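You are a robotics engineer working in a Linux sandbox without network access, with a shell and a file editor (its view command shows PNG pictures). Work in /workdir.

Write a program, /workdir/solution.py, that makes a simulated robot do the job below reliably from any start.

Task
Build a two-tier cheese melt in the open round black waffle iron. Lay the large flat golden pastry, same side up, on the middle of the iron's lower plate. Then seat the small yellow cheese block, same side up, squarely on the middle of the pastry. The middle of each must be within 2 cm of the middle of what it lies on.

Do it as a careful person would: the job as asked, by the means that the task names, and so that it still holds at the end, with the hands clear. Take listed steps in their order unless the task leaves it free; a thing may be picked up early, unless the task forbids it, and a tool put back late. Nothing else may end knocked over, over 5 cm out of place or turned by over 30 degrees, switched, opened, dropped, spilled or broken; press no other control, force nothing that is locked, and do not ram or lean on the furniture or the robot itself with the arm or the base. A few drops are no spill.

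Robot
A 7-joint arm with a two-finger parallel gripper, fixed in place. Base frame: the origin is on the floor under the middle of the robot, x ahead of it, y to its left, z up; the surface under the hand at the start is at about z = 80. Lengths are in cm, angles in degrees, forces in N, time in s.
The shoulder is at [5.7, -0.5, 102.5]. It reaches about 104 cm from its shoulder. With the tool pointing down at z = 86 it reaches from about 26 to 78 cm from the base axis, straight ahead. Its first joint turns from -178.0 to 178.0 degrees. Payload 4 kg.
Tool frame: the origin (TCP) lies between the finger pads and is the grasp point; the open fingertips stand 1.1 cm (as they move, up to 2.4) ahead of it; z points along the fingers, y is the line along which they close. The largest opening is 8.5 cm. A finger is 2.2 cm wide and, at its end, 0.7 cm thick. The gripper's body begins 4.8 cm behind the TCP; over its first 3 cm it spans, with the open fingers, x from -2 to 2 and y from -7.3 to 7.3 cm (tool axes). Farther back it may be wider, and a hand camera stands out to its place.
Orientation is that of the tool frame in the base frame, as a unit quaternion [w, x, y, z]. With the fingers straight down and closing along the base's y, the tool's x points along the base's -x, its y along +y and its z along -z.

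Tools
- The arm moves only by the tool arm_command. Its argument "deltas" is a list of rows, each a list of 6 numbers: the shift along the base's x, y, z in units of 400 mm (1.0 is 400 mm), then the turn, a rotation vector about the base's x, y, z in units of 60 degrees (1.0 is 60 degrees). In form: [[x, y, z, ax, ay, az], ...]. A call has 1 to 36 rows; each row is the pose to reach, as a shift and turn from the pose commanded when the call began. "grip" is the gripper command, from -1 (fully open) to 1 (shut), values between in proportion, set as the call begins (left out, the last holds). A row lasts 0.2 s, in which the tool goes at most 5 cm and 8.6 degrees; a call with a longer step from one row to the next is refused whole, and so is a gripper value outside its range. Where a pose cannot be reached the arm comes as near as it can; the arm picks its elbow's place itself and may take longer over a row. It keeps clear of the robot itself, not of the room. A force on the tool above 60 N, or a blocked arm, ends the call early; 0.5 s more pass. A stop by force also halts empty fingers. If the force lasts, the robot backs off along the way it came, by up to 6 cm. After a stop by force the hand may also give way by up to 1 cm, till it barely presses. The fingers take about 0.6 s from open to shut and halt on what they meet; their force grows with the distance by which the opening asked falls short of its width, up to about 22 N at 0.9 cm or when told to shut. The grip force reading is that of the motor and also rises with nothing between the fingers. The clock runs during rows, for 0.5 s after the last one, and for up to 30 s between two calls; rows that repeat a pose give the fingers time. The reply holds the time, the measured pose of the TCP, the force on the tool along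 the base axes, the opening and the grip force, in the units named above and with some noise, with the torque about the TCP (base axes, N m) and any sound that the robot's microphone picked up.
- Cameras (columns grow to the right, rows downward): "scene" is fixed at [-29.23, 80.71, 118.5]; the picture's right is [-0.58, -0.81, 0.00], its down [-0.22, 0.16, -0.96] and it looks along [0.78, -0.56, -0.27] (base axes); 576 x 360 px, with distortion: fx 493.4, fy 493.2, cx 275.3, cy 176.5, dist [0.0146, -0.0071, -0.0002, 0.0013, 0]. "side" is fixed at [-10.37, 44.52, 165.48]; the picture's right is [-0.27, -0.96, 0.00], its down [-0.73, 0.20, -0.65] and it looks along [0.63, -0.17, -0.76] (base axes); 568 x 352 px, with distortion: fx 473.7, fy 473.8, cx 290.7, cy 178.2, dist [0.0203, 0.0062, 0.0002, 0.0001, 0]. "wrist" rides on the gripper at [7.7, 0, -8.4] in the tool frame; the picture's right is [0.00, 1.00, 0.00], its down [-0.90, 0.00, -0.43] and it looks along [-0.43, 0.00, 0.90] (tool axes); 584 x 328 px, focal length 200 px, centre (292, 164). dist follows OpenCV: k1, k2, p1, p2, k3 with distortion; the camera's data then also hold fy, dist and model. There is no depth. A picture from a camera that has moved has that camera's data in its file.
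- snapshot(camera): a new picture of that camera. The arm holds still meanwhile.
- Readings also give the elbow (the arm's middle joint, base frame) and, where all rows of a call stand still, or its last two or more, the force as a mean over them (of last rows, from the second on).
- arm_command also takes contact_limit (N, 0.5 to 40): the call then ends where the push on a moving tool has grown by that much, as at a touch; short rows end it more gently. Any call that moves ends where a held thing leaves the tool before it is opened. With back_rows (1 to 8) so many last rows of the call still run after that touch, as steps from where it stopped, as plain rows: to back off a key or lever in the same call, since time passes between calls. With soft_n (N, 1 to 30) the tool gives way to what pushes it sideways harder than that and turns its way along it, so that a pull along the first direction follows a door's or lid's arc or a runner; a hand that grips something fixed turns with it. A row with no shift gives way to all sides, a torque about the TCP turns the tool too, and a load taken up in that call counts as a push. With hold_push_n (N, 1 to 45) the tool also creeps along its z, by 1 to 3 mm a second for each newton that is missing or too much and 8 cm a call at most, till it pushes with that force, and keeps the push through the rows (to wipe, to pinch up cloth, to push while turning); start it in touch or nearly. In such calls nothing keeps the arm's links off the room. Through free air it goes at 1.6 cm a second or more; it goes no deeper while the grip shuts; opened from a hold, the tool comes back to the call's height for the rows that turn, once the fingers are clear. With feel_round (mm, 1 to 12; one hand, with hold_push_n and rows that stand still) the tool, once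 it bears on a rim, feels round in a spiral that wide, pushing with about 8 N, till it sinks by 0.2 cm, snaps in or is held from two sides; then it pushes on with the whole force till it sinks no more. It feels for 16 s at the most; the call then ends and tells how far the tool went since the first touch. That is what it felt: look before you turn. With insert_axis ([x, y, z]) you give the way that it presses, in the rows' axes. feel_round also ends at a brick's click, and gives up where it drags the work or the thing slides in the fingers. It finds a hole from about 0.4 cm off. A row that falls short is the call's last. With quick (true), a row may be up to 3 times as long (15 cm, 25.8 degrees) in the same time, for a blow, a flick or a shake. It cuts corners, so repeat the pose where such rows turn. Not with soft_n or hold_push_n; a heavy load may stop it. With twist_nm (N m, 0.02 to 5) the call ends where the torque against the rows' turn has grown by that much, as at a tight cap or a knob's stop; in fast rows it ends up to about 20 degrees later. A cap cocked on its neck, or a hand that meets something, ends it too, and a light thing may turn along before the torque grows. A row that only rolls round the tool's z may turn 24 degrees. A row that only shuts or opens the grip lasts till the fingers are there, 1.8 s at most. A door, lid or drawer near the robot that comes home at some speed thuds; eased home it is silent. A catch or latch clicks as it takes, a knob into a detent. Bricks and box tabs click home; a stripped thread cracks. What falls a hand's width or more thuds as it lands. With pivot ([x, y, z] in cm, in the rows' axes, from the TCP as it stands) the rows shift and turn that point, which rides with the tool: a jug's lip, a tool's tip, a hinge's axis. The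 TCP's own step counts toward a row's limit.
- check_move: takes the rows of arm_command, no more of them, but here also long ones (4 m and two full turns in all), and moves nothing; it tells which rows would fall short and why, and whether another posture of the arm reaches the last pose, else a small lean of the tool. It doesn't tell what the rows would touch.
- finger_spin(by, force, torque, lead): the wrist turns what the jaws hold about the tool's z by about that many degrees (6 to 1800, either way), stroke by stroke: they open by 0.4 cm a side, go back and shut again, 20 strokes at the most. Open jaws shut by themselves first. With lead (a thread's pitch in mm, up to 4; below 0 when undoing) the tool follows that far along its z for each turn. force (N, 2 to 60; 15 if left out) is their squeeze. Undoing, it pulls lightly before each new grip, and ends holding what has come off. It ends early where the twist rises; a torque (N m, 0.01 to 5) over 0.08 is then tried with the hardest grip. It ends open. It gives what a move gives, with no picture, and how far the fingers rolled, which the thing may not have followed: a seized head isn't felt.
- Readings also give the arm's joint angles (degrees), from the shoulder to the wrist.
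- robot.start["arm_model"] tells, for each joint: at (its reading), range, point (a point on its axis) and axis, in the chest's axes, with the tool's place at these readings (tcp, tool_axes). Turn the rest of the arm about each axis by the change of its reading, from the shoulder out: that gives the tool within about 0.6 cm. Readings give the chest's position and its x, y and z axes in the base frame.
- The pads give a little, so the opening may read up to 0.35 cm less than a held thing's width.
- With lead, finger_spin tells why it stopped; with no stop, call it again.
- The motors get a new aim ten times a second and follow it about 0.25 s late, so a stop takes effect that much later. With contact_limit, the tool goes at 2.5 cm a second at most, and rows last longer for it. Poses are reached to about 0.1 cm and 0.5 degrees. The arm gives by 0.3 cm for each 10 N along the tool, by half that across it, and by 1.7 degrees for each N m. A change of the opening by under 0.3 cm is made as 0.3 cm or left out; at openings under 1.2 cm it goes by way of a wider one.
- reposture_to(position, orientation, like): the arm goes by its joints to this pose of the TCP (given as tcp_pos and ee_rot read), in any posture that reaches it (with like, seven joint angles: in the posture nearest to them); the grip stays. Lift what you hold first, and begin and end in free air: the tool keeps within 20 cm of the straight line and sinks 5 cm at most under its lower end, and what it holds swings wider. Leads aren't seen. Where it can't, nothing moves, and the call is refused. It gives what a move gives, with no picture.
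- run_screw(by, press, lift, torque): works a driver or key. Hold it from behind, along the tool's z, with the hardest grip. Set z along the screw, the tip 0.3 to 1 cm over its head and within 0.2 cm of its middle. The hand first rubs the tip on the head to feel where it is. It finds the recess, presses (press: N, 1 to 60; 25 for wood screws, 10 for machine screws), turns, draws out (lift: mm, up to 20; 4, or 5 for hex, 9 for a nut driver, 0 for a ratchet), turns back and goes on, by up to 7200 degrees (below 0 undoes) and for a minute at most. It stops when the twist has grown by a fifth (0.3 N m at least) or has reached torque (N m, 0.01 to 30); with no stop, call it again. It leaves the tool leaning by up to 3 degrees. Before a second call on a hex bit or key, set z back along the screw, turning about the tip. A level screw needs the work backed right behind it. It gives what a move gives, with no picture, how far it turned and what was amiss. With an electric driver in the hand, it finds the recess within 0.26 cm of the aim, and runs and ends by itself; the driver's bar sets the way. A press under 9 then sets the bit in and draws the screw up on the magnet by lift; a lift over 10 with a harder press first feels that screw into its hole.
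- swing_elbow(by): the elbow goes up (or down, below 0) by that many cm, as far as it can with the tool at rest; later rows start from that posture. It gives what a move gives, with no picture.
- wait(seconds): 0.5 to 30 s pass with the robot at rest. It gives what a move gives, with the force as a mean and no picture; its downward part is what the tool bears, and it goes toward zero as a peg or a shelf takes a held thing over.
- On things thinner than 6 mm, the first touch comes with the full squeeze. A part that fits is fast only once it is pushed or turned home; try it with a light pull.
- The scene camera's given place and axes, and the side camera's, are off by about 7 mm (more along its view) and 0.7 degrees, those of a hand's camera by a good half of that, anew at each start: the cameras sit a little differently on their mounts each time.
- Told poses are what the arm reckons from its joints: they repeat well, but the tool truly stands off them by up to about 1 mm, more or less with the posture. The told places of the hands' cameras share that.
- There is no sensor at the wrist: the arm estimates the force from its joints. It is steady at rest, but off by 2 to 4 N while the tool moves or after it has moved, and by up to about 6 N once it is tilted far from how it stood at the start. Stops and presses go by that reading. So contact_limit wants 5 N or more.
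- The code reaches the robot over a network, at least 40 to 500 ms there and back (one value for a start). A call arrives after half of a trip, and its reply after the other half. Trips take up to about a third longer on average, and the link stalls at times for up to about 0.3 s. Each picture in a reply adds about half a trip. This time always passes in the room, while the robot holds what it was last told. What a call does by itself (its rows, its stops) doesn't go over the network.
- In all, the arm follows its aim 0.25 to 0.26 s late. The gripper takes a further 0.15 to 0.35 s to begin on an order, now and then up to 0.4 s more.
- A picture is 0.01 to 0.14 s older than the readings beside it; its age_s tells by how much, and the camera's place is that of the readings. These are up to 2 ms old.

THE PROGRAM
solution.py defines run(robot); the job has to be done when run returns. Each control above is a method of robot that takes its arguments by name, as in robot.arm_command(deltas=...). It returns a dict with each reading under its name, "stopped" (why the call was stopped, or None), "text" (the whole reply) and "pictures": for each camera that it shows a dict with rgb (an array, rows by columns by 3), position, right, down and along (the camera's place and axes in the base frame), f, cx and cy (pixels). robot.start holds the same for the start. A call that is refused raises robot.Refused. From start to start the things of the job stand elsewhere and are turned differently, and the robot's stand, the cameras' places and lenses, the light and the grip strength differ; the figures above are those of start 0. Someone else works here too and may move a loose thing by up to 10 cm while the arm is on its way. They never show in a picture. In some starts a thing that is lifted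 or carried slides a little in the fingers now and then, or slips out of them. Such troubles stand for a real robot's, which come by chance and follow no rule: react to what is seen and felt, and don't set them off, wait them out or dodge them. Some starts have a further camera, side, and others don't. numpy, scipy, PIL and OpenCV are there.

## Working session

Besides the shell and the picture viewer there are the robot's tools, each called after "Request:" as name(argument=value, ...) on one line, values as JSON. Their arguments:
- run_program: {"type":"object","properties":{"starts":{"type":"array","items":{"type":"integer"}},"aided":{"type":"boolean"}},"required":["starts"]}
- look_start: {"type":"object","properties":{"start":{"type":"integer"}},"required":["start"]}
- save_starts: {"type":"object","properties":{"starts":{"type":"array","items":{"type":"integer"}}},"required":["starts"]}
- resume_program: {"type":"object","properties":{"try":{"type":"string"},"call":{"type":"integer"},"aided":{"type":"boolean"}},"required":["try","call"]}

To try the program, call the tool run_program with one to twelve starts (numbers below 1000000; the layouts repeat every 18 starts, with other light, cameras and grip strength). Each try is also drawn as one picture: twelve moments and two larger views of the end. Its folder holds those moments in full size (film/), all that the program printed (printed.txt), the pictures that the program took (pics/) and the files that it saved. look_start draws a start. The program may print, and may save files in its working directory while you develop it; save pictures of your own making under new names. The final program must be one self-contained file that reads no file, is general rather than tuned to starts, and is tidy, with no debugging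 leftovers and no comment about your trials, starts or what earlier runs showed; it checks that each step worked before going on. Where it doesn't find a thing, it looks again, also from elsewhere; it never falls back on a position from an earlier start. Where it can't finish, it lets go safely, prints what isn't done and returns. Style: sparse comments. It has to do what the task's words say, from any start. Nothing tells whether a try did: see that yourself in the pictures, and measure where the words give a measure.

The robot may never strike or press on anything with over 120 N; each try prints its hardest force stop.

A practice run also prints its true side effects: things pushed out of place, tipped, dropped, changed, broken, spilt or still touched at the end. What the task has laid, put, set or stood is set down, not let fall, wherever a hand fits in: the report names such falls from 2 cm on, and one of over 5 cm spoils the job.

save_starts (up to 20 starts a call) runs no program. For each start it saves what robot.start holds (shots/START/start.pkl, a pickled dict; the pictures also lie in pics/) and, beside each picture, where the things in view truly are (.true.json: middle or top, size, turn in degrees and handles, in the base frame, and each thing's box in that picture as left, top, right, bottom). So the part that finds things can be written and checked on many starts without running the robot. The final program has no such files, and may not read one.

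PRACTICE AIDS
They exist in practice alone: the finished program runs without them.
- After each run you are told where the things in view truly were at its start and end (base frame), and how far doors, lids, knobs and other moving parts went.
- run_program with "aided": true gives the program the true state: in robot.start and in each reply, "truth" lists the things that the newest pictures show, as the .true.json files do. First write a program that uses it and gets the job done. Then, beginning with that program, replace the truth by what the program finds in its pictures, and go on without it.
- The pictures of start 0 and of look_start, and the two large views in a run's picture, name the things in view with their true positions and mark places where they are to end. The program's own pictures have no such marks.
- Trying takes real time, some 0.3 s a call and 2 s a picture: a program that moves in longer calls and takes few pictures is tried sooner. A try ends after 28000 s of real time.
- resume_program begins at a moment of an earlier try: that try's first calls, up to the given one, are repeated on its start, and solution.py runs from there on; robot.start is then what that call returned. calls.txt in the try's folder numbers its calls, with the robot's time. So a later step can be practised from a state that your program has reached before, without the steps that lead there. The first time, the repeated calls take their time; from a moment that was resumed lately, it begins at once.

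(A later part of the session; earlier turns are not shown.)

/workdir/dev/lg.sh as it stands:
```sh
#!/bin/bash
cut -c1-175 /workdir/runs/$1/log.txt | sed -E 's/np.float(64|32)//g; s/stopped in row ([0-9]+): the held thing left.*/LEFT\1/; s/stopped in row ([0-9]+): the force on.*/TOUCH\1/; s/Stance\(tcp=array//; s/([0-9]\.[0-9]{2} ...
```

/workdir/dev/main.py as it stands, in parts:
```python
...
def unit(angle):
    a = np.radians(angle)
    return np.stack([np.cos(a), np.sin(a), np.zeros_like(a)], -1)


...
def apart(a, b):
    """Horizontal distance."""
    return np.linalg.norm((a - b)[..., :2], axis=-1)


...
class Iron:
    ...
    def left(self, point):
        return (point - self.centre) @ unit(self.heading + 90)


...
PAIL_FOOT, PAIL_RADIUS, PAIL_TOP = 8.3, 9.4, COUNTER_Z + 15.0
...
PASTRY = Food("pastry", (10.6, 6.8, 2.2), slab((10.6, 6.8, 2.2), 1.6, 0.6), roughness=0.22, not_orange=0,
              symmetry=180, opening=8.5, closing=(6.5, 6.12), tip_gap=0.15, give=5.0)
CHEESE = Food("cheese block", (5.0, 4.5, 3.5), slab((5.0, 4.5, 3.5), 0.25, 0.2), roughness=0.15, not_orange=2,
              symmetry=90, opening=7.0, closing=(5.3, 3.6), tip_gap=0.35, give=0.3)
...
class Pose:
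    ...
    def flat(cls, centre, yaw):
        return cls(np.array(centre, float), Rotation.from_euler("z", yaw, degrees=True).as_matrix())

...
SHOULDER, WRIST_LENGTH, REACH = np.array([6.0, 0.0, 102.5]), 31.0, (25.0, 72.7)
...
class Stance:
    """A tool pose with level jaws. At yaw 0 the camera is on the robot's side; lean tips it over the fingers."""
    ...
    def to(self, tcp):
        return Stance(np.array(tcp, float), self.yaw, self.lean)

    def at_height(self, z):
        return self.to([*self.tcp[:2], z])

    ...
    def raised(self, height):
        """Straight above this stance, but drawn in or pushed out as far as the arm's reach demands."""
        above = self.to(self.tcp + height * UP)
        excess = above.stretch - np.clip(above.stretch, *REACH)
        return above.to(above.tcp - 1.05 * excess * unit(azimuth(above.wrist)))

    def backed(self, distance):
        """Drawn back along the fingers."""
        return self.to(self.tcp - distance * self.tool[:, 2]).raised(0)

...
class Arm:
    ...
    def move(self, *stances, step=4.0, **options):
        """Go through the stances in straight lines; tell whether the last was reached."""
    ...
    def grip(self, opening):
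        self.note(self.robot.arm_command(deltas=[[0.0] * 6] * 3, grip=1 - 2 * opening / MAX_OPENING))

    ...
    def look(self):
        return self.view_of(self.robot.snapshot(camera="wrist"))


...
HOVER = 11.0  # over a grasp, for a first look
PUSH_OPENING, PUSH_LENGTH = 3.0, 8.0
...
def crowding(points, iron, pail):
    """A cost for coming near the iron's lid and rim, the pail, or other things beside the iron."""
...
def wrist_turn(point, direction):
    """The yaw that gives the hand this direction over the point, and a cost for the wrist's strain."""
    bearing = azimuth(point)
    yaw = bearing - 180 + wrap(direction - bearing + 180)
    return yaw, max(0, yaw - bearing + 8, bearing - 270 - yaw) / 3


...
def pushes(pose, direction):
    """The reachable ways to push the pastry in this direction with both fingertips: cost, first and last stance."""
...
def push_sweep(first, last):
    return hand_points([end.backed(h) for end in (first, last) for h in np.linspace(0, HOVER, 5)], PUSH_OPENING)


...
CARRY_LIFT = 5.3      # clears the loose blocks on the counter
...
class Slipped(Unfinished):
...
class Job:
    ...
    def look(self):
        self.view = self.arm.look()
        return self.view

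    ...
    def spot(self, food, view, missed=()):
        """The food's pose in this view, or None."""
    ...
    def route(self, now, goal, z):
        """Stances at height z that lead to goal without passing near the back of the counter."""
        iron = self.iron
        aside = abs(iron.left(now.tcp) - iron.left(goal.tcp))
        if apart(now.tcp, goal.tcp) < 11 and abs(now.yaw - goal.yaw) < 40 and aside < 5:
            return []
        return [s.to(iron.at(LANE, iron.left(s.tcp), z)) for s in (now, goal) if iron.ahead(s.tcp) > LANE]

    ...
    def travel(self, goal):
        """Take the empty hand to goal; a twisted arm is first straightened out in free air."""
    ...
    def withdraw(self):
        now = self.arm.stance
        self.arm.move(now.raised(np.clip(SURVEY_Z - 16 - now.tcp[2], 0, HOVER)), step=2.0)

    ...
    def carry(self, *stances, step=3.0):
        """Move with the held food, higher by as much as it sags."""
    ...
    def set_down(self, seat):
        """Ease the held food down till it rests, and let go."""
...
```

View /workdir/runs/063_start6015/film.png

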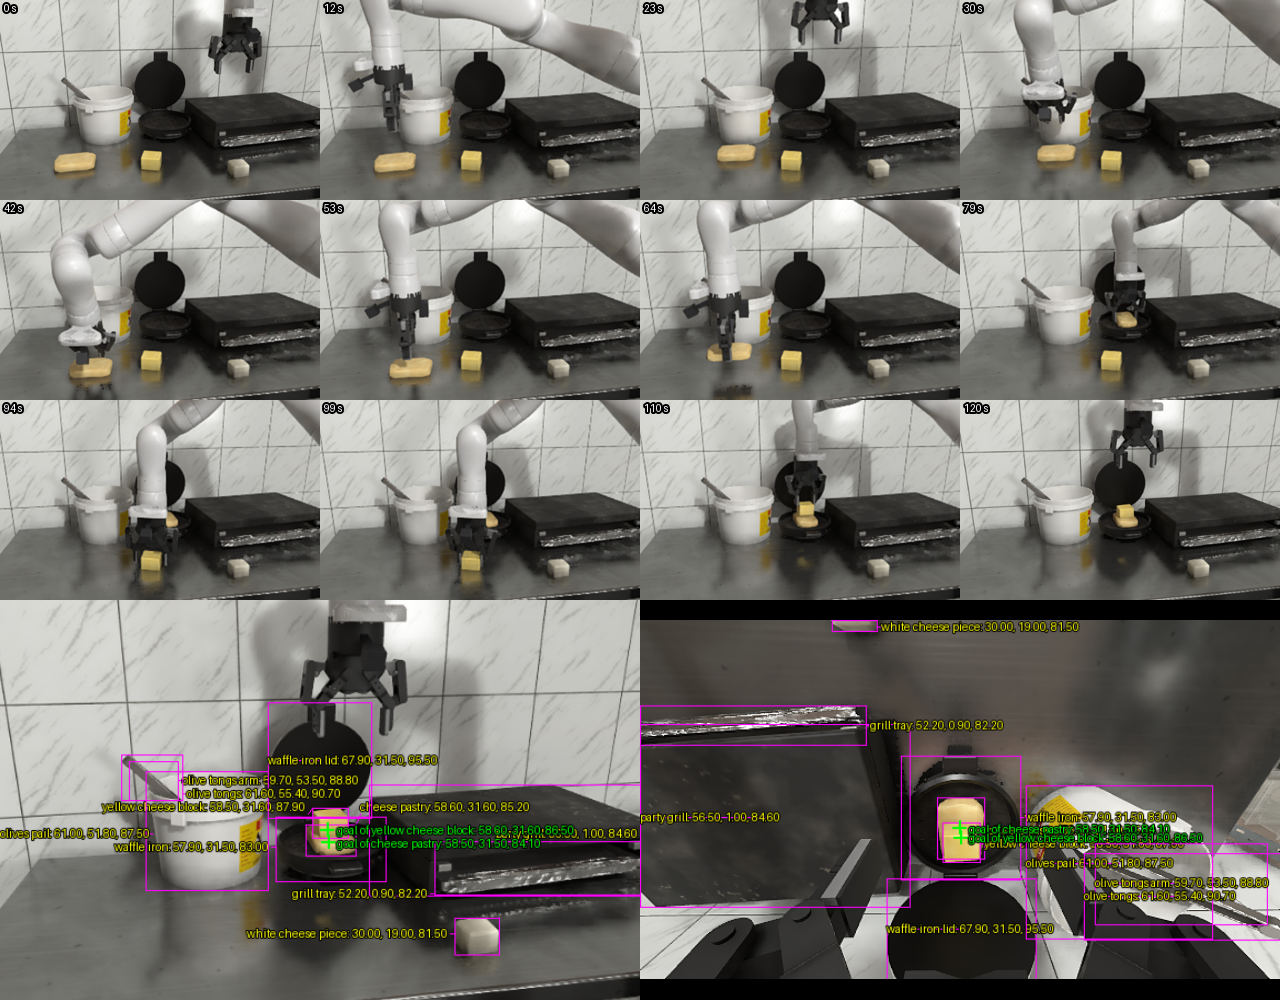

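```bash
cd /workdir && bash dev/lg.sh 063_start6015 1 60
```

```text
['stopped', 'text', 'time', 'tcp_pos', 'ee_rot', 'contact_force', 'moment', 'opening', 'grasp_force', 'joint angles', 'elbow', "joints allow a turn about the tool's z of", 'ch
travel 20.9 [32.99, 35.03, 116.08] F [1.0, 0.4, 0.5] o 8.53 0.1 j [28, 23, -42, 62, 15, 100, 115] el [20, 7, 141]  
  pic 1 overviews
    mount_shift (array([-0.34, -0.16,  0.5 ]), (0.73))
find_iron 23.5 [42.27, 31.86, 112.98] F [-0.8, -1.8, 0.8] o 8.53 0.1 j [20, 28, -40, 60, 18, 97, 126] el [24, 6, 140]  
travel 24.4 [47.23, 31.76, 106.98] F [-0.6, 0.6, 2.0] o 8.53 0.0 j [19, 34, -38, 61, 20, 91, 128] el [28, 7, 138]  
  pic 2 find_iron
    refine_iron Iron(centre=array([58.37, 31.53, 84.1 ]), heading=(0.0))
    spot_pail [60.87 51.63 80.  ]
    spot pastry [45.8  54.64 81.1 ] yaw 83.0 tilt 0 fit 0.97
    spot cheese block [37.23 40.22 81.75] yaw 69.3 tilt 0 fit 0.98
    choose_grasp ([45.8 , 54.64, 81.97]), yaw=(-97.02), lean=0)
    is_hemmed_in True
grip 27.0 [47.19, 31.77, 106.99] F [-0.4, -0.3, 1.4] o 3.04 0.0 j [19, 34, -38, 62, 20, 90, 128] el [28, 7, 138]  
    choose_push (([49.66, 54.17, 83.44]), yaw=(-7.02), lean=-30), Stance(tcp=array([41.32, 55.2 , 83.44]), yaw=(-7.02
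travel 30.4 [44.2, 54.91, 92.9] F [0.3, -1.5, 1.7] o 3.04 0.0 j [59, 50, -21, 60, 48, 72, 85] el [23, 27, 129]  
  pic 3 push_clear
    spot pastry [46.03 54.78 81.1 ] yaw 80.5 tilt 0 fit 0.88
    choose_push (([49.86, 54.14, 83.44]), yaw=(-9.48), lean=-30), Stance(tcp=array([41.58, 55.52, 83.44]), yaw=(-9.48
push_clear 36.1 [49.1, 54.26, 84.85] F [-0.6, -0.3, 0.7] o 3.04 0.2 j [57, 58, -18, 60, 50, 65, 82] el [26, 29, 125]  
push_clear 37.4 [49.83, 54.15, 83.38] F [-0.3, -0.5, 0.9] o 3.04 0.1 j [56, 60, -18, 59, 50, 64, 82] el [27, 30, 124]  
push_clear 42.2 [41.6, 55.51, 83.47] F [0.5, 1.0, 0.6] o 3.04 0.0 j [63, 57, -17, 66, 50, 64, 74] el [23, 31, 126]  
push_clear 43.9 [36.16, 56.37, 93.04] F [1.8, 0.1, -1.3] o 3.04 0.1 j [67, 49, -20, 62, 47, 76, 77] el [19, 29, 130]  
  pic 4 push_clear
    spot pastry [37.88 56.13 81.1 ] yaw 84.0 tilt 0 fit 0.93
    choose_grasp ([37.88, 56.13, 81.97]), yaw=(-95.98), lean=0)
    is_hemmed_in False
travel 47.7 [37.85, 56.15, 92.98] F [-0.5, -0.6, 2.0] o 3.04 0.1 j [54, 54, -20, 45, 16, 83, 16] el [27, 27, 127]  
  pic 5 aim
    spot pastry [37.95 56.29 81.1 ] yaw 85.3 tilt 0 fit 0.97
    choose_grasp ([37.95, 56.29, 81.97]), yaw=(-94.74), lean=0)
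    is_hemmed_in False
grip 49.8 [37.91, 56.09, 92.97] F [-1.0, 0.1, 1.0] o 8.53 0.1 j [54, 54, -20, 45, 16, 83, 16] el [27, 27, 127]  
descend 53.2 [37.95, 56.31, 86.96] F [0.4, -0.6, 1.6] o 8.53 0.0 j [53, 57, -20, 50, 17, 75, 17] el [28, 28, 126]  
  pic 6 descend
    spot pastry [37.98 56.32 81.1 ] yaw 84.8 tilt 0 fit 0.96
descend 55.9 [37.94, 56.32, 81.94] F [1.1, -0.8, 2.6] o 8.53 0.2 j [53, 60, -19, 54, 18, 69, 15] el [28, 29, 124]  
  pic 7 descend
    spot pastry [38.03 56.35 81.1 ] yaw 85.0 tilt 0 fit 0.96
grip 57.6 [37.94, 56.33, 82.0] F [1.2, -0.5, 3.1] o 6.57 2.0 j [53, 60, -19, 54, 18, 69, 15] el [28, 29, 124]  
grip 59.1 [37.93, 56.32, 82.04] F [0.7, -0.4, 3.4] o 6.17 3.2 j [53, 60, -19, 54, 18, 69, 15] el [28, 29, 124]  
steady_grip 60.2 [37.93, 56.32, 82.04] F [0.6, -0.4, 3.6] o 6.17 3.1 j [53, 60, -19, 54, 18, 69, 15] el [28, 29, 124]  
steady_grip 61.2 [37.93, 56.32, 82.04] F [0.5, -0.4, 3.7] o 6.17 3.0 j [53, 60, -19, 54, 18, 69, 15] el [28, 29, 124]  
carry 62.2 [37.91, 56.33, 83.44] F [-0.2, -0.5, -0.2] o 6.17 1.9 j [53, 59, -19, 53, 17, 71, 16] el [28, 28, 125]  
  pic 8 check_hold
    spot_held [37.86 56.22 82.26] yaw -94.4 tilt 2 fit 0.97
    check_hold sag 0.41 off [-0.16 -0.04  0.24]
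carry 63.2 [37.95, 56.29, 87.29] F [0.1, 0.7, -1.0] o 6.17 2.3 j [53, 56, -19, 50, 17, 76, 16] el [27, 28, 126]  
  pic 9 check_hold
    spot_held [37.88 56.2  86.07] yaw -94.4 tilt 3 fit 0.91
    check_hold sag 0.47 off [-0.14 -0.07  0.28]
carry 64.2 [36.42, 56.31, 87.47] F [1.1, 0.4, -0.4] o 6.17 1.8 j [54, 55, -19, 52, 17, 74, 15] el [27, 28, 127]  
  pic 10 check_hold
    spot_held [36.34 56.23 86.24] yaw -94.4 tilt 3 fit 0.92
    check_hold sag 0.47 off [-0.13 -0.08  0.29]
carry 67.6 [36.36, 31.55, 87.44] F [-0.7, -1.5, -0.9] o 6.17 2.2 j [16, 38, -47, 102, 33, 56, 104] el [31, 6, 136]  
  pic 11 check_hold
    spot_held [36.3  31.44 85.86] yaw 2.6 tilt 6 fit 0.92
    check_hold sag 0.97 off [ 0.01 -0.1   0.63]
carry 68.8 [39.35, 31.5, 90.13] F [-0.5, 0.1, -1.8] o 6.17 2.5 j [13, 38, -48, 95, 32, 62, 109] el [31, 5, 136]  
```

```bash
cd /workdir && cat > dev/exp_hem.py <<'E'

# ---- practice harness: leave the pastry in an awkward place once
_deliver = Job.deliver; _hem = {'todo': True}; _MODES = ['pail']
def _stage(self):
    if not (_hem['todo'] and self.hold.food is PASTRY): return _deliver(self)
    _hem['todo'] = False
    arm, iron = self.arm, self.iron
    rng = np.random.default_rng(int(abs(np.sum(arm.robot.start['pictures']['scene']['position'])) * 1e4))
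    mode = rng.choice(_MODES); start = arm.stance; z = start.tcp[2] + CARRY_LIFT
    if self.poses[CHEESE] is None: return _deliver(self)
    cheese = self.poses[CHEESE].centre
    def bring(centre, yaw):
        s = Stance(np.array([*centre[:2], z]), wrist_turn(centre, yaw)[0], start.lean)
        s = min((Stance(s.tcp, wrist_turn(centre, yaw + t)[0], start.lean) for t in (0, 180)), key=lambda q: abs(q.yaw + 40))
        s = s.to(s.tcp - s.tool @ self.hold.gripped.centre).at_height(z)
        self.carry(start.raised(CARRY_LIFT), *self.route(start, s, z), s); return s
    if mode == 'cheese':
        yaw = rng.uniform(-100, 10); off = rng.uniform(1.5, 4.5) * unit(yaw + rng.choice([-90, 90])) + rng.uniform(-4, 4) * unit(yaw)
        if rng.random() < 0.25: off = rng.uniform(3, 6) * unit(yaw + rng.choice([0, 180])) + rng.uniform(-1, 1) * unit(yaw + 90)
        print('STAGE cheese', off.round(1), round(yaw)); bring(cheese + off, yaw); arm.grip(8.5); self.hold = None
        raise Slipped('staged')
    for _ in range(500):
        if mode == 'pail': thing, radius, phi, gap = self.pail, PAIL_FOOT, rng.uniform(150, 205), rng.uniform(0.8, 4.0)
        else: thing, radius, phi, gap = iron.centre, 9.4, rng.uniform(135, 158), rng.uniform(0.5, 2.5)
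        normal = phi + rng.uniform(-25, 25)
        target = thing + (radius + gap + 3.4) * unit(normal) + (radius + gap + 3.4) * np.tan(np.radians(phi - normal)) * unit(normal + 90)
        first = target + PUSH_LENGTH * unit(normal)
        free = apart(target, iron.centre) > (17 if mode == 'pail' else 0) and (mode == 'pail' or apart(target, self.pail) > 15.5)
        if free and apart(first, cheese) > 12 and apart(first + 6 * unit(normal), cheese) > 9 and apart(first, SHOULDER) < 69: break
    else:
        print('STAGE none'); return _deliver(self)
    print('STAGE', mode, 'gap', round(gap, 1), target.round(1), 'normal', round(normal))
    s = bring(first, normal + 90); self.set_down(s.at_height(start.tcp[2])); self.withdraw(); arm.grip(PUSH_OPENING)
    self.poses[PASTRY] = Pose.flat([*first[:2], 81.1], normal + 90); self.spot(PASTRY, self.look())
    _, a, b = min(((c + crowding(push_sweep(a, b), iron, self.pail), a, b) for c, a, b in pushes(self.poses[PASTRY], normal + 180)), key=lambda o: o[0])
    self.travel(a.backed(HOVER)); arm.move(a.backed(3.5), a, b, step=0.5); arm.move(b.to(b.tcp + 3 * unit(normal)), b.to(b.tcp + 8 * unit(normal)).raised(9), step=2)
    raise Slipped('staged')
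Job.deliver = _stage
E
cat dev/main.py dev/exp_hem.py dev/wrap.py > solution.py; python -c "
for s in range(7000,7040): print(s, s%18, end='; ')"
```

```text
7000 16; 7001 17; 7002 0; 7003 1; 7004 2; 7005 3; 7006 4; 7007 5; 7008 6; 7009 7; 7010 8; 7011 9; 7012 10; 7013 11; 7014 12; 7015 13; 7016 14; 7017 15; 7018 16; 7019 17; 7020 0; 7021 1; 7022 2; 7023 3; 7024 4; 7025 5; 7026 6; 7027 7; 7028 8; 7029 9; 7030 10; 7031 11; 7032 12; 7033 13; 7034 14; 7035 15; 7036 16; 7037 17; 7038 0; 7039 1; 
```

Request:
run_program(starts=[7002,7004,7007,7010,7015,7017,7018,7020])

```text
start 7002: the program ran to its end; ended at 266 s after 144 calls; force stops 0; side effects: none; picture: runs/064_start7002/film.png
truly, at the start (base frame, cm): cheese pastry middle [42.9, 62.6, 81.1], turned -90.0 degrees; waffle iron plate top [58.5, 26.5, 84.1], turned -90.0 degrees; yellow cheese block middle [34.9, 22.7, 81.7], turned -2.0 degrees; party grill middle [56.5, -4.0, 84.6], turned -86.0 degrees; grill tray middle [52.2, -4.1, 82.2], slid to 0.0 (shut 0.0, open 19.0); white cheese piece middle [30.0, 14.0, 81.5], turned -90.0 degrees; waffle iron lid middle [67.9, 26.5, 95.5], turned to 84.0 degrees (shut 0.0, open 84.0); waffle iron middle [57.9, 26.5, 83.0], turned -90.0 degrees
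truly, at the end (base frame, cm): cheese pastry middle [58.8, 26.6, 85.2], turned 1.0 degrees; waffle iron plate top [58.5, 26.5, 84.1], turned -91.0 degrees; yellow cheese block middle [58.6, 26.8, 87.9], turned 2.0 degrees; waffle iron lid middle [68.0, 26.4, 95.5], turned to 84.0 degrees (shut 0.0, open 84.0); waffle iron middle [57.9, 26.5, 83.0], turned -91.0 degrees; olive tongs arm middle [58.3, 46.0, 88.3], turned to -0.0 degrees (shut 0.0, open 7.0); olive tongs middle [58.9, 48.6, 90.2], turned -60.0 degrees; olives pail middle [60.5, 46.5, 87.5], turned -7.0 degrees; white cheese piece middle [30.0, 14.0, 81.5], turned -90.0 degrees; party grill middle [56.5, -4.0, 84.6], turned -86.0 degrees; grill tray middle [52.2, -4.1, 82.2], slid to 0.0 (shut 0.0, open 19.0)
truly, parts that move: grill tray slides from 0 (shut) to 190 (open) mm: 0 at the start, 0 to 0 on the way, 0 at the end; waffle iron lid turns from 0 (shut) to 84 (open) degrees: 84 at the start, 84 to 84 on the way, 84 at the end; olive tongs arm turns from 0 (shut) to 7 (open) degrees: -0 at the start, -0 to -0 on the way, -0 at the end
STAGE pail gap 1.4 [47.9 49.6 80. ] normal 177
Picking up again: staged.
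The pastry is in place.
The cheese block is in place.

start 7004: the program ran to its end; ended at 490 s after 254 calls; force stops 0; side effects: none; picture: runs/064_start7004/film.png
truly, at the start (base frame, cm): cheese pastry middle [45.0, 49.3, 81.1], turned -90.0 degrees; waffle iron plate top [63.5, 26.5, 84.1], turned -90.0 degrees; yellow cheese block middle [32.9, 27.9, 81.7], turned -115.0 degrees; white cheese piece middle [35.0, 14.0, 81.5], turned -90.0 degrees; waffle iron lid middle [72.9, 26.5, 95.5], turned to 84.0 degrees (shut 0.0, open 84.0); waffle iron middle [62.9, 26.5, 83.0], turned -90.0 degrees; party grill middle [61.5, -4.0, 84.6], turned -86.0 degrees; grill tray middle [57.2, -4.1, 82.2], slid to 0.0 (shut 0.0, open 19.0); olive tongs arm middle [64.7, 48.5, 88.8], turned to -0.0 degrees (shut 0.0, open 7.0); olives pail middle [66.0, 46.8, 87.5], turned -28.0 degrees; olive tongs middle [66.6, 50.4, 90.7], turned -85.0 degrees
truly, at the end (base frame, cm): cheese pastry middle [63.8, 26.6, 85.2], turned 2.0 degrees; waffle iron plate top [63.5, 26.5, 84.1], turned -90.0 degrees; yellow cheese block middle [63.5, 26.7, 87.9], turned -88.0 degrees; waffle iron lid middle [72.9, 26.5, 95.5], turned to 84.0 degrees (shut 0.0, open 84.0); waffle iron middle [62.9, 26.5, 83.0], turned -90.0 degrees; olive tongs arm middle [66.5, 47.7, 88.3], turned to -0.0 degrees (shut 0.0, open 7.0); white cheese piece middle [35.0, 14.0, 81.5], turned -90.0 degrees; olive tongs middle [68.3, 49.7, 90.2], turned -89.0 degrees; olives pail middle [68.0, 47.1, 87.5], turned -30.0 degrees; party grill middle [61.5, -4.0, 84.6], turned -86.0 degrees; grill tray middle [57.2, -4.1, 82.2], slid to 0.0 (shut 0.0, open 19.0)
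truly, parts that move: waffle iron lid turns from 0 (shut) to 84 (open) degrees: 84 at the start, 84 to 84 on the way, 84 at the end; grill tray slides from 0 (shut) to 190 (open) mm: 0 at the start, 0 to 0 on the way, 0 at the end; olive tongs arm turns from 0 (shut) to 7 (open) degrees: -0 at the start, -0 to -0 on the way, -0 at the end
STAGE pail gap 2.1 [52.  45.5 80. ] normal 180
Picking up again: staged.
The pastry is in place.
The cheese block is in place.

start 7007: the program ran to its end; ended at 180 s after 116 calls; force stops 0; side effects: none; picture: runs/064_start7007/film.png
truly, at the start (base frame, cm): cheese pastry middle [37.8, 47.0, 81.1], turned -90.0 degrees; waffle iron plate top [63.5, 26.5, 84.1], turned -90.0 degrees; yellow cheese block middle [39.8, 29.6, 81.7], turned -129.0 degrees; white cheese piece middle [35.0, 14.0, 81.5], turned -90.0 degrees
truly, at the end (base frame, cm): cheese pastry middle [63.7, 26.6, 85.2], turned 1.0 degrees; waffle iron plate top [63.5, 26.5, 84.1], turned -90.0 degrees; yellow cheese block middle [63.2, 26.6, 87.9], turned -90.0 degrees; waffle iron lid middle [72.9, 26.5, 95.5], turned to 84.0 degrees (shut 0.0, open 84.0); waffle iron middle [62.9, 26.5, 83.0], turned -90.0 degrees; olive tongs arm middle [65.4, 47.1, 88.4], turned to -0.0 degrees (shut 0.0, open 7.0); white cheese piece middle [35.0, 14.0, 81.5], turned -90.0 degrees; olive tongs middle [67.3, 49.1, 90.2], turned -89.0 degrees; olives pail middle [66.7, 46.5, 87.5], turned -27.0 degrees; party grill middle [61.5, -4.0, 84.6], turned -86.0 degrees; grill tray middle [57.2, -4.1, 82.2], slid to 0.0 (shut 0.0, open 19.0)
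truly, parts that move: olive tongs arm turns from 0 (shut) to 7 (open) degrees: -0 at the start, -0 to -0 on the way, -0 at the end; waffle iron lid turns from 0 (shut) to 84 (open) degrees: 84 at the start, 84 to 84 on the way, 84 at the end; grill tray slides from 0 (shut) to 190 (open) mm: 0 at the start, 0 to 0 on the way, 0 at the end
STAGE pail gap 2.2 [51.6 46.4 80. ] normal 166
Picking up again: staged.
The pastry is in place.
The cheese block is in place.

start 7010: the program ran to its end; ended at 160 s after 118 calls; force stops 0; side effects: none; picture: runs/064_start7010/film.png
truly, at the start (base frame, cm): cheese pastry middle [40.4, 61.1, 81.1], turned -90.0 degrees; waffle iron plate top [63.5, 26.5, 84.1], turned -90.0 degrees; yellow cheese block middle [40.4, 21.6, 81.7], turned -144.0 degrees; white cheese piece middle [35.0, 14.0, 81.5], turned -90.0 degrees
truly, at the end (base frame, cm): cheese pastry middle [63.7, 26.6, 85.2], turned 1.0 degrees; waffle iron plate top [63.5, 26.5, 84.1], turned -90.0 degrees; yellow cheese block middle [63.4, 26.7, 87.9], turned -88.0 degrees; waffle iron lid middle [72.9, 26.5, 95.5], turned to 84.0 degrees (shut 0.0, open 84.0); waffle iron middle [62.9, 26.5, 83.0], turned -90.0 degrees; olive tongs arm middle [64.9, 47.5, 88.4], turned to -0.0 degrees (shut 0.0, open 7.0); olives pail middle [66.1, 46.8, 87.5], turned -28.0 degrees; olive tongs middle [66.8, 49.4, 90.2], turned -90.0 degrees; white cheese piece middle [35.0, 14.0, 81.5], turned -90.0 degrees; party grill middle [61.5, -4.0, 84.6], turned -86.0 degrees; grill tray middle [57.2, -4.1, 82.2], slid to 0.0 (shut 0.0, open 19.0)
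truly, parts that move: olive tongs arm turns from 0 (shut) to 7 (open) degrees: -0 at the start, -0 to -0 on the way, -0 at the end; waffle iron lid turns from 0 (shut) to 84 (open) degrees: 84 at the start, 84 to 84 on the way, 84 at the end; grill tray slides from 0 (shut) to 190 (open) mm: 0 at the start, 0 to 0 on the way, 0 at the end
STAGE pail gap 1.6 [52.5 46.1 80. ] normal 174
Picking up again: staged.
The pastry is in place.
The cheese block is in place.

start 7015: the program ran to its end; ended at 565 s after 282 calls; force stops 0; side effects: none; picture: runs/064_start7015/film.png
truly, at the start (base frame, cm): cheese pastry middle [30.6, 69.4, 81.1], turned -90.0 degrees; waffle iron plate top [58.5, 26.5, 84.1], turned -90.0 degrees; yellow cheese block middle [31.8, 33.1, 81.7], turned -34.0 degrees; white cheese piece middle [30.0, 14.0, 81.5], turned -90.0 degrees; olive tongs arm middle [59.7, 48.5, 88.8], turned to -0.0 degrees (shut 0.0, open 7.0)
truly, at the end (base frame, cm): cheese pastry middle [46.0, 50.2, 81.1], turned -104.0 degrees; waffle iron plate top [58.5, 26.5, 84.1], turned -90.0 degrees; yellow cheese block middle [31.8, 33.1, 81.7], turned -34.0 degrees; waffle iron lid middle [67.9, 26.5, 95.5], turned to 84.0 degrees (shut 0.0, open 84.0); waffle iron middle [57.9, 26.5, 83.0], turned -90.0 degrees; olive tongs arm middle [60.5, 46.8, 88.4], turned to -0.0 degrees (shut 0.0, open 7.0); olive tongs middle [62.2, 49.0, 90.2], turned -84.0 degrees; olives pail middle [61.7, 46.3, 87.5], turned -23.0 degrees; white cheese piece middle [30.0, 14.0, 81.5], turned -90.0 degrees; party grill middle [56.5, -4.0, 84.6], turned -86.0 degrees; grill tray middle [52.2, -4.1, 82.2], slid to 0.0 (shut 0.0, open 19.0)
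truly, parts that move: olive tongs arm turns from 0 (shut) to 7 (open) degrees: -0 at the start, -0 to -0 on the way, -0 at the end; waffle iron lid turns from 0 (shut) to 84 (open) degrees: 84 at the start, 84 to 84 on the way, 84 at the end; grill tray slides from 0 (shut) to 190 (open) mm: 0 at the start, 0 to 0 on the way, 0 at the end; pail handle turns from 0 (shut) to 234 (open) degrees: -0 at the start, -0 to -0 on the way, -0 at the end
STAGE pail gap 3.7 [45.3 46.8 80. ] normal 167
Picking up again: staged.
Stopped: the pastry could not be gripped.
The pastry is NOT in place.
The cheese block is NOT in place.

start 7017: the program ran to its end; ended at 226 s after 142 calls; force stops 0; side effects: none; picture: runs/064_start7017/film.png
truly, at the start (base frame, cm): cheese pastry middle [34.7, 64.3, 81.1], turned -90.0 degrees; waffle iron plate top [58.5, 26.5, 84.1], turned -90.0 degrees; yellow cheese block middle [25.4, 34.2, 81.7], turned 164.0 degrees; waffle iron lid middle [67.9, 26.5, 95.5], turned to 84.0 degrees (shut 0.0, open 84.0); white cheese piece middle [30.0, 14.0, 81.5], turned -90.0 degrees; waffle iron middle [57.9, 26.5, 83.0], turned -90.0 degrees; party grill middle [56.5, -4.0, 84.6], turned -86.0 degrees; grill tray middle [52.2, -4.1, 82.2], slid to 0.0 (shut 0.0, open 19.0); olive tongs arm middle [59.7, 48.5, 88.8], turned to -0.0 degrees (shut 0.0, open 7.0); olives pail middle [61.0, 46.8, 87.5], turned -28.0 degrees; olive tongs middle [61.6, 50.4, 90.7], turned -85.0 degrees
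truly, at the end (base frame, cm): cheese pastry middle [58.6, 26.5, 85.2], turned 0.0 degrees; waffle iron plate top [58.5, 26.5, 84.1], turned -90.0 degrees; yellow cheese block middle [58.4, 26.3, 87.9], turned -179.0 degrees; waffle iron lid middle [67.9, 26.5, 95.5], turned to 84.0 degrees (shut 0.0, open 84.0); waffle iron middle [57.9, 26.5, 83.0], turned -90.0 degrees; olive tongs arm middle [60.3, 47.6, 88.4], turned to -0.0 degrees (shut 0.0, open 7.0); white cheese piece middle [30.0, 14.0, 81.5], turned -90.0 degrees; olives pail middle [61.5, 46.9, 87.5], turned -28.0 degrees; olive tongs middle [62.1, 49.6, 90.2], turned -89.0 degrees; party grill middle [56.5, -4.0, 84.6], turned -86.0 degrees; grill tray middle [52.2, -4.1, 82.2], slid to 0.0 (shut 0.0, open 19.0)
truly, parts that move: waffle iron lid turns from 0 (shut) to 84 (open) degrees: 84 at the start, 84 to 84 on the way, 84 at the end; grill tray slides from 0 (shut) to 190 (open) mm: 0 at the start, 0 to 0 on the way, 0 at the end; olive tongs arm turns from 0 (shut) to 7 (open) degrees: -0 at the start, -0 to -0 on the way, -0 at the end
STAGE pail gap 1.2 [48.3 42.9 80. ] normal 208
Picking up again: staged.
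The pastry is in place.
The cheese block is in place.

start 7018: the program ran to its end; ended at 205 s after 130 calls; force stops 0; side effects: none; picture: runs/064_start7018/film.png
truly, at the start (base frame, cm): cheese pastry middle [43.0, 50.9, 81.1], turned -90.0 degrees; waffle iron plate top [63.5, 26.5, 84.1], turned -90.0 degrees; yellow cheese block middle [41.9, 16.9, 81.7], turned -56.0 degrees; white cheese piece middle [35.0, 14.0, 81.5], turned -90.0 degrees
truly, at the end (base frame, cm): cheese pastry middle [63.6, 26.6, 85.2], turned -1.0 degrees; waffle iron plate top [63.5, 26.5, 84.1], turned -90.0 degrees; yellow cheese block middle [63.4, 26.6, 87.9], turned -1.0 degrees; waffle iron lid middle [72.9, 26.5, 95.5], turned to 84.0 degrees (shut 0.0, open 84.0); waffle iron middle [62.9, 26.5, 83.0], turned -90.0 degrees; olive tongs arm middle [65.4, 47.4, 88.4], turned to -0.0 degrees (shut 0.0, open 7.0); white cheese piece middle [35.0, 14.0, 81.5], turned -90.0 degrees; olives pail middle [66.6, 46.7, 87.5], turned -28.0 degrees; olive tongs middle [67.3, 49.3, 90.2], turned -90.0 degrees; party grill middle [61.5, -4.0, 84.6], turned -86.0 degrees; grill tray middle [57.2, -4.1, 82.2], slid to 0.0 (shut 0.0, open 19.0)
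truly, parts that move: olive tongs arm turns from 0 (shut) to 7 (open) degrees: -0 at the start, -0 to -0 on the way, -0 at the end; waffle iron lid turns from 0 (shut) to 84 (open) degrees: 84 at the start, 84 to 84 on the way, 84 at the end; grill tray slides from 0 (shut) to 190 (open) mm: 0 at the start, 0 to 0 on the way, 0 at the end
STAGE pail gap 1.9 [52.3 50.8 80. ] normal 143
Picking up again: staged.
The pastry is in place.
The cheese block is in place.

start 7020: the program ran to its end; ended at 151 s after 110 calls; force stops 0; side effects: none; picture: runs/064_start7020/film.png
truly, at the start (base frame, cm): cheese pastry middle [42.9, 62.6, 81.1], turned -90.0 degrees; waffle iron plate top [58.5, 26.5, 84.1], turned -90.0 degrees; yellow cheese block middle [34.9, 22.7, 81.7], turned -2.0 degrees; white cheese piece middle [30.0, 14.0, 81.5], turned -90.0 degrees
truly, at the end (base frame, cm): cheese pastry middle [58.6, 26.6, 85.2], turned 0.0 degrees; waffle iron plate top [58.5, 26.5, 84.1], turned -90.0 degrees; yellow cheese block middle [58.4, 26.6, 87.9], turned 0.0 degrees; waffle iron lid middle [67.9, 26.5, 95.5], turned to 84.0 degrees (shut 0.0, open 84.0); waffle iron middle [57.9, 26.5, 83.0], turned -90.0 degrees; olive tongs arm middle [59.7, 48.5, 88.8], turned to -0.0 degrees (shut 0.0, open 7.0); olives pail middle [61.0, 46.8, 87.5], turned -28.0 degrees; white cheese piece middle [30.0, 14.0, 81.5], turned -90.0 degrees; olive tongs middle [61.6, 50.4, 90.7], turned -85.0 degrees; party grill middle [56.5, -4.0, 84.6], turned -86.0 degrees; grill tray middle [52.2, -4.1, 82.2], slid to 0.0 (shut 0.0, open 19.0)
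truly, parts that move: olive tongs arm turns from 0 (shut) to 7 (open) degrees: -0 at the start, -0 to -0 on the way, -0 at the end; waffle iron lid turns from 0 (shut) to 84 (open) degrees: 84 at the start, 84 to 84 on the way, 84 at the end; grill tray slides from 0 (shut) to 190 (open) mm: 0 at the start, 0 to 0 on the way, 0 at the end
STAGE pail gap 3.6 [46.4 54.6 80. ] normal 176
Picking up again: staged.
The pastry is in place.
The cheese block is in place.
```

```bash
cd /workdir && cat > dev/lp.sh <<'E'
#!/bin/bash
# pushes and grasp attempts after staging
awk '/^_stage/{n=NR} {a[NR]=$0} END{for(i=n;i<=NR;i++) print a[i]}' /workdir/runs/$1/log.txt | sed -E 's/np.float(64|32)//g; s/stopped in row ([0-9]+): the held thing left.*/LEFT\1/; s/stopped in row ([0-9]+): the force on.*/TOUCH\1/; s/Stance\(tcp=array//g; s/([0-9]\.[0-9])[0-9]+/\1/g; s/ el \[[^]]*\]//' | grep -v -E '^grip|^steady|  pic|hemmed_in False' | awk '/^carry/{exit} {print}' | cut -c1-170 | head -${2:-60}
E
for s in 7015 7004; do echo == $s; bash dev/lp.sh 064_start$s 70; done
```

```text
== 7015
_stage 70.2 [33.8, 53.0, 92.2] F [-1.2, 1.8, -1.1] o 3.0 0.1 j [65, 45, 7, 62, -5, 74, 108]  
withdraw 73.8 [33.8, 53.0, 99.9] F [-1.7, 0.5, -0.7] o 8.5 0.2 j [65, 43, 8, 52, -5, 86, 108]  
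    spot pastry [45.6 50.3 81.1 ] yaw 75.5 tilt 0 fit 0.9
    choose_grasp ([45.4, 49.3, 82.1]), yaw=(-104.5), lean=54)
    is_hemmed_in True
    choose_push (([49.4, 49.3, 83.4]), yaw=(-14.5), lean=-30), ([41.3, 51.4, 83.4]), yaw=(-14.5), lean=-30))
travel 77.8 [44.1, 50.7, 93.0] F [0.7, 2.2, -1.0] o 3.0 0.1 j [77, 47, 22, 67, 15, 62, 96]  
    spot pastry [45.9 50.2 81.1 ] yaw 66.8 tilt 0 fit 0.8
    choose_push (([48.6, 56.5, 83.2 ]), yaw=(-113.2), lean=0), ([45.3, 48.8, 83.2 ]), yaw=(-113.2), lean=0))
travel 82.8 [47.4, 55.1, 94.2] F [-0.8, 3.6, -1.1] o 3.0 0.0 j [56, 65, 26, 18, -24, 100, 18]  
    spot pastry [46.1 50.1 81.1 ] yaw 76.5 tilt 0 fit 0.9
    choose_push (([49.9, 49.2, 83.4]), yaw=(-13.4), lean=-30), ([41.7, 51.1, 83.4]), yaw=(-13.4), lean=-30))
travel 88.1 [44.6, 50.5, 92.8] F [-1.1, 2.2, 0.3] o 3.0 0.1 j [77, 46, 22, 68, 15, 61, 97]  
    spot pastry [45.9 50.3 81.1 ] yaw 67.1 tilt 0 fit 0.7
    spot pastry [45.9 50.3 81.1 ] yaw 66.6 tilt 0 fit 0.8
    choose_grasp ([45.5, 49.3, 82.1]), yaw=(-113.4), lean=54)
travel 95.0 [42.5, 49.4, 93.4] F [1.8, 1.2, -1.6] o 3.0 0.1 j [52, 31, 10, 119, -134, 30, 148]  
travel 95.8 [45.5, 49.3, 93.1] F [1.4, 1.0, -2.0] o 3.0 0.1 j [48, 33, 8, 115, -128, 31, 145]  
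    spot pastry [46.0 50.2 81.1 ] yaw 79.0 tilt 0 fit 0.6
    choose_grasp ([46.0, 50.2, 81.9]), yaw=(-101.0), lean=0)
    is_hemmed_in True
    choose_push (([49.8, 49.5, 83.4]), yaw=(-11.0), lean=-30), ([41.5, 51.1, 83.4]), yaw=(-11.0), lean=-30))
travel 103.8 [44.4, 50.6, 92.9] F [-0.8, 0.2, 1.0] o 3.0 0.0 j [78, 46, 23, 70, 14, 59, 100]  
    spot pastry [45.8 50.3 81.1 ] yaw 68.7 tilt 0 fit 0.8
    choose_push (([48.3, 56.7, 83.2 ]), yaw=(-111.2), lean=0), ([45.2, 48.8, 83.2 ]), yaw=(-111.2), lean=0))
travel 108.9 [47.3, 55.3, 94.1] F [-2.1, 1.3, -0.9] o 3.0 0.1 j [56, 65, 27, 16, -25, 101, 20]  
    spot pastry [46.2  50.1 81.1 ] yaw 77.3 tilt 0 fit 0.9
    choose_push (([50.  , 49.3, 83.4]), yaw=(-12.7), lean=-30), ([41.8 , 51.1, 83.4]), yaw=(-12.7), lean=-30))
travel 114.1 [44.6, 50.5, 92.9] F [-0.8, 2.0, -0.1] o 3.0 0.1 j [78, 46, 23, 68, 14, 60, 99]  
    spot pastry [45.8 50.3 81.1 ] yaw 67.7 tilt 0 fit 0.8
    spot pastry None
travel 116.9 [32.9, 34.9, 116.0] F [-2.3, 0.8, 0.0] o 3.0 0.1 j [64, 18, 18, 64, -5, 98, 132]  
    spot pastry None
travel 119.9 [42.0, 19.9, 115.9] F [-1.6, 0.8, -1.0] o 3.0 0.1 j [46, 14, 24, 70, -6, 97, 157]  
    spot pastry None
travel 123.6 [27.9, 50.0, 116.0] F [-1.1, 3.0, -0.6] o 3.0 0.0 j [71, 37, 16, 34, -10, 110, 118]  
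    spot pastry None
travel 126.6 [44.1, 37.9, 116.0] F [-0.4, 0.9, -0.1] o 3.0 0.0 j [50, 35, 17, 37, -10, 109, 140]  
    spot pastry None
travel 129.8 [21.9, 29.9, 115.9] F [-2.0, 1.8, -0.3] o 3.0 0.0 j [73, 3, 12, 82, -1, 94, 119]  
    spot pastry None
travel 133.6 [42.0, -2.0, 116.0] F [-2.1, 1.9, -1.4] o 3.0 0.0 j [42, 8, 55, 80, -7, 95, 173]  
    spot pastry None
travel 137.6 [32.9, 32.1, 116.0] F [-0.5, 1.9, 0.3] o 3.0 0.0 j [70, 15, 29, 69, -8, 98, 119]  
untwist 139.1 [32.9, 32.1, 116.0] F [-2.1, 0.5, -0.9] o 3.0 0.1 j [62, 15, 18, 69, -5, 97, 121]  
untwist 140.1 [32.9, 32.1, 116.0] F [0.0, 1.9, 0.0] o 3.0 0.1 j [60, 15, 14, 69, -4, 97, 125]  
untwist 141.2 [32.9, 32.0, 116.0] F [-0.4, 0.8, -0.7] o 3.0 0.0 j [55, 15, 8, 68, -2, 97, 128]  
untwist 142.4 [33.0, 32.0, 115.9] F [-1.2, 2.5, -0.9] o 3.0 0.0 j [48, 15, -2, 68, 1, 97, 130]  
travel 147.0 [35.9, -24.0, 116.0] F [-0.9, 1.8, 0.0] o 3.0 0.0 j [-12, 10, 35, 76, -6, 96, 172]  
    spot pastry None
    spot pastry None
travel 152.8 [33.0, 35.0, 116.0] F [-2.0, 1.3, 0.9] o 3.0 0.0 j [45, 19, -11, 63, 3, 98, 125]  
    spot pastry [45.7 50.2 81.1 ] yaw 74.8 tilt 0 fit 0.9
    choose_grasp ([45.5, 49.2, 82.1]), yaw=(-105.1), lean=54)
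    is_hemmed_in True
    choose_push (([47.5, 56.8, 83.2 ]), yaw=(-105.1), lean=0), ([45.3, 48.7, 83.2 ]), yaw=(-105.1), lean=0))
travel 159.5 [46.7, 55.8, 94.1] F [-1.4, 1.9, -0.7] o 3.0 0.1 j [55, 64, 10, 19, -9, 97, 23]  
    spot pastry [46.1 50.2  81.1 ] yaw 76.9 tilt 0 fit 0.9
    choose_push (([49.9, 49.3, 83.4]), yaw=(-13.0), lean=-30), ([41.7, 51.2, 83.4]), yaw=(-13.0), lean=-30))
travel 164.5 [44.6, 50.6, 93.0] F [0.4, 1.2, 0.2] o 3.0 0.0 j [69, 46, 6, 67, 28, 64, 90]  
    spot pastry [45.8 50.2 81.1 ] yaw 68.6 tilt 0 fit 0.7
    choose_push (([48.3, 56.6, 83.2 ]), yaw=(-111.3), lean=0), ([45.3 , 48.8, 83.2 ]), yaw=(-111.3), lean=0))
travel 169.7 [47.3, 55.2, 94.1] F [-1.7, 1.6, -0.3] o 3.0 0.0 j [55, 64, 12, 18, -10, 98, 18]  
    spot pastry [46.1 50.1 81.1 ] yaw 77.1 tilt 0 fit 0.9
    spot pastry None
travel 174.6 [32.9, 34.8, 115.9] F [-0.7, 0.5, 0.0] o 3.0 0.0 j [45, 18, -11, 64, 4, 98, 125]  
    spot pastry None
travel 177.7 [42.0, 19.9, 116.0] F [-3.8, 3.1, -1.1] o 3.0 0.1 j [26, 14, -4, 69, 1, 97, 150]  
    spot pastry None
travel 181.4 [28.0, 50.0, 116.0] F [-0.3, 1.9, 1.4] o 3.0 0.1 j [63, 37, -10, 33, 6, 110, 111]  
== 7004
_stage 60.0 [39.5, 45.5, 92.2] F [0.5, 0.4, -2.5] o 3.0 0.1 j [35, 46, -39, 70, 28, 74, 108]  
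withdraw 63.7 [39.5, 45.4, 99.9] F [-0.2, -0.5, -1.7] o 8.4 0.0 j [35, 43, -40, 61, 26, 84, 110]  
    spot pastry [51.6 45.3 81.1 ] yaw 90.4 tilt 0 fit 0.8
    choose_grasp ([51.6, 44.3, 82.1]), yaw=(-89.6), lean=54)
    is_hemmed_in True
    choose_push (([51.6, 52.2 , 83.2 ]), yaw=(-89.6), lean=0), ([51.6, 43.8 , 83.2 ]), yaw=(-89.6), lean=0))
travel 70.8 [51.3, 52.0, 94.1] F [-2.0, -0.8, -0.8] o 3.0 0.0 j [46, 65, -17, 17, 15, 98, 39]  
    spot pastry [52.2 45.1 81.1 ] yaw 90.9 tilt 0 fit 0.9
    choose_push (([52.1, 51.9, 83.2 ]), yaw=(-89.1), lean=0), ([52.2, 43.5, 83.2 ]), yaw=(-89.1), lean=0))
push_clear 75.0 [51.8, 52.0, 89.3] F [1.1, 0.7, -1.4] o 3.0 0.1 j [45, 65, -17, 26, 15, 89, 38] TOUCH14
push_clear 76.7 [51.9, 52.0, 88.9] F [0.7, 1.0, 0.1] o 3.0 0.0 j [45, 66, -17, 25, 15, 90, 38] TOUCH5
push_clear 78.7 [50.2, 50.1, 99.9] F [0.4, -0.8, -1.3] o 3.0 0.0 j [46, 60, -16, 17, 14, 103, 40]  
    spot pastry [52.1 45.1 81.1 ] yaw 90.3 tilt 0 fit 0.9
    choose_grasp ([52.1, 44.1, 82.1]), yaw=(-89.7), lean=54)
    is_hemmed_in True
    choose_push (([52.1, 50.9, 83.4]), yaw=(-89.7), lean=30), ([52.1, 42.5, 83.4]), yaw=(-89.7), lean=30))
travel 82.8 [52.2, 45.3, 92.9] F [-0.5, -0.4, -1.7] o 3.0 0.0 j [14, 46, -36, 77, 1, 45, 53]  
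    spot pastry [52.0 45.1 81.1 ] yaw 87.0 tilt 0 fit 0.8
    choose_push (([52.3, 50.8, 83.4]), yaw=(-92.9), lean=30), ([51.8, 42.5 , 83.4]), yaw=(-92.9), lean=30))
push_clear 87.4 [52.2, 48.2, 88.1] F [-0.1, 0.0, -1.2] o 3.0 0.1 j [18, 50, -33, 77, 2, 38, 50] TOUCH16
push_clear 89.0 [52.1, 48.3, 87.8] F [-1.9, -0.8, -1.3] o 3.0 0.2 j [19, 50, -32, 77, 2, 38, 49] TOUCH4
push_clear 90.9 [52.0, 42.9, 97.4] F [-0.1, -1.0, -1.6] o 3.0 0.1 j [11, 40, -36, 77, -1, 48, 51]  
    spot pastry None
travel 95.7 [32.9, 34.9, 115.9] F [0.2, 0.3, -1.4] o 3.0 0.0 j [21, 26, -56, 62, 22, 101, 110]  
    spot pastry None
travel 99.2 [42.0, 19.9, 115.9] F [-0.3, -1.5, -2.8] o 3.0 0.0 j [-7, 22, -58, 68, 18, 99, 134]  
    spot pastry None
travel 103.4 [27.8, 50.0, 115.9] F [0.2, -0.5, -2.1] o 3.0 0.0 j [54, 42, -48, 32, 32, 113, 101]  
    spot pastry None
travel 107.3 [44.0, 37.9, 116.0] F [-2.1, -1.3, -1.2] o 3.0 0.0 j [30, 40, -49, 36, 32, 112, 121]  
    spot pastry None
travel 110.9 [21.9, 29.9, 116.0] F [-0.7, -0.8, -1.8] o 3.0 0.0 j [9, 9, -63, 81, 9, 95, 109]  
    spot pastry None
travel 115.7 [41.9, -1.9, 116.0] F [-0.7, -0.6, -2.9] o 3.0 0.0 j [-32, 9, -35, 78, 5, 95, 160]  
    spot pastry None
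travel 120.1 [36.0, -23.9, 116.0] F [0.4, 0.4, -0.5] o 3.0 0.1 j [-52, 11, -17, 74, 3, 96, 162]  
    spot pastry None
    spot pastry None
travel 125.2 [33.0, 34.9, 116.0] F [-0.7, 0.2, -1.0] o 3.0 0.1 j [21, 26, -57, 62, 23, 102, 109]  
    spot pastry [51.4 45.3 81.1 ] yaw 88.5 tilt 0 fit 0.9
    choose_grasp ([51.3, 44.3, 82.1]), yaw=(-91.5), lean=54)
    is_hemmed_in True
    choose_push (([55.3 , 45.2, 83.4]), yaw=(-1.5), lean=-30), ([46.9 , 45.4, 83.4]), yaw=(-1.5), lean=-30))
travel 130.8 [49.7, 45.3, 92.9] F [-1.3, 0.1, -0.6] o 3.0 0.0 j [38, 45, -38, 79, 61, 64, 86]  
    spot pastry [51.5 45.0 81.1 ] yaw 96.8 tilt 0 fit 0.7
    choose_push (([52.3, 38.2, 83.2 ]), yaw=(-83.2), lean=0), ([51.3, 46.6, 83.2 ]), yaw=(-83.2), lean=0))
travel 136.0 [52.4, 38.3, 94.1] F [-2.1, -1.1, -1.4] o 3.0 0.0 j [26, 49, -32, 57, 24, 80, 44]  
    spot pastry [52.1 45.0 81.1 ] yaw 89.5 tilt 0 fit 0.9
    choose_push (([56.0, 45.0, 83.4]), yaw=(-0.4), lean=-30), ([47.6, 45.1 , 83.4]), yaw=(-0.4), lean=-30))
travel 141.3 [50.5, 45.0, 93.0] F [-0.3, -1.0, -0.7] o 3.0 0.0 j [37, 44, -37, 80, 61, 63, 87]  
    spot pastry [51.6 45.1 81.1 ] yaw 84.2 tilt 0 fit 0.8
    spot pastry None
travel 144.6 [32.9, 34.9, 116.0] F [-0.8, 0.8, -1.1] o 3.0 0.1 j [22, 26, -55, 63, 21, 101, 111]  
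    spot pastry None
travel 148.2 [42.0, 20.0, 115.9] F [-1.3, -0.1, -2.8] o 3.0 0.1 j [-7, 22, -58, 68, 19, 99, 134]  
    spot pastry None
travel 152.4 [28.0, 50.0, 116.0] F [0.0, 0.0, -0.2] o 3.0 0.0 j [54, 42, -47, 31, 32, 114, 101]  
    spot pastry None
travel 156.1 [44.0, 37.9, 115.8] F [-1.1, 0.8, -0.7] o 3.0 0.0 j [29, 40, -50, 37, 31, 111, 121]  
    spot pastry None
travel 160.0 [21.8, 30.0, 116.0] F [0.7, -0.8, -1.7] o 3.0 0.1 j [9, 10, -63, 80, 9, 95, 108]  
    spot pastry None
travel 164.8 [42.0, -2.0, 116.0] F [-1.4, -0.8, -2.9] o 3.0 0.1 j [-29, 9, -31, 78, 4, 95, 161]  
    spot pastry None
travel 168.6 [35.9, -23.9, 115.9] F [-0.1, 0.1, -1.7] o 3.0 0.0 j [-52, 11, -16, 74, 3, 96, 162]  
    spot pastry None
    spot pastry None
travel 173.7 [33.0, 34.9, 116.0] F [-0.2, -0.1, -1.4] o 3.0 0.0 j [22, 26, -57, 62, 23, 102, 109]  
    spot pastry [51.4 45.3 81.1 ] yaw 87.3 tilt 0 fit 0.9
    choose_grasp ([51.4, 44.3, 82.1]), yaw=(-92.6), lean=54)
```

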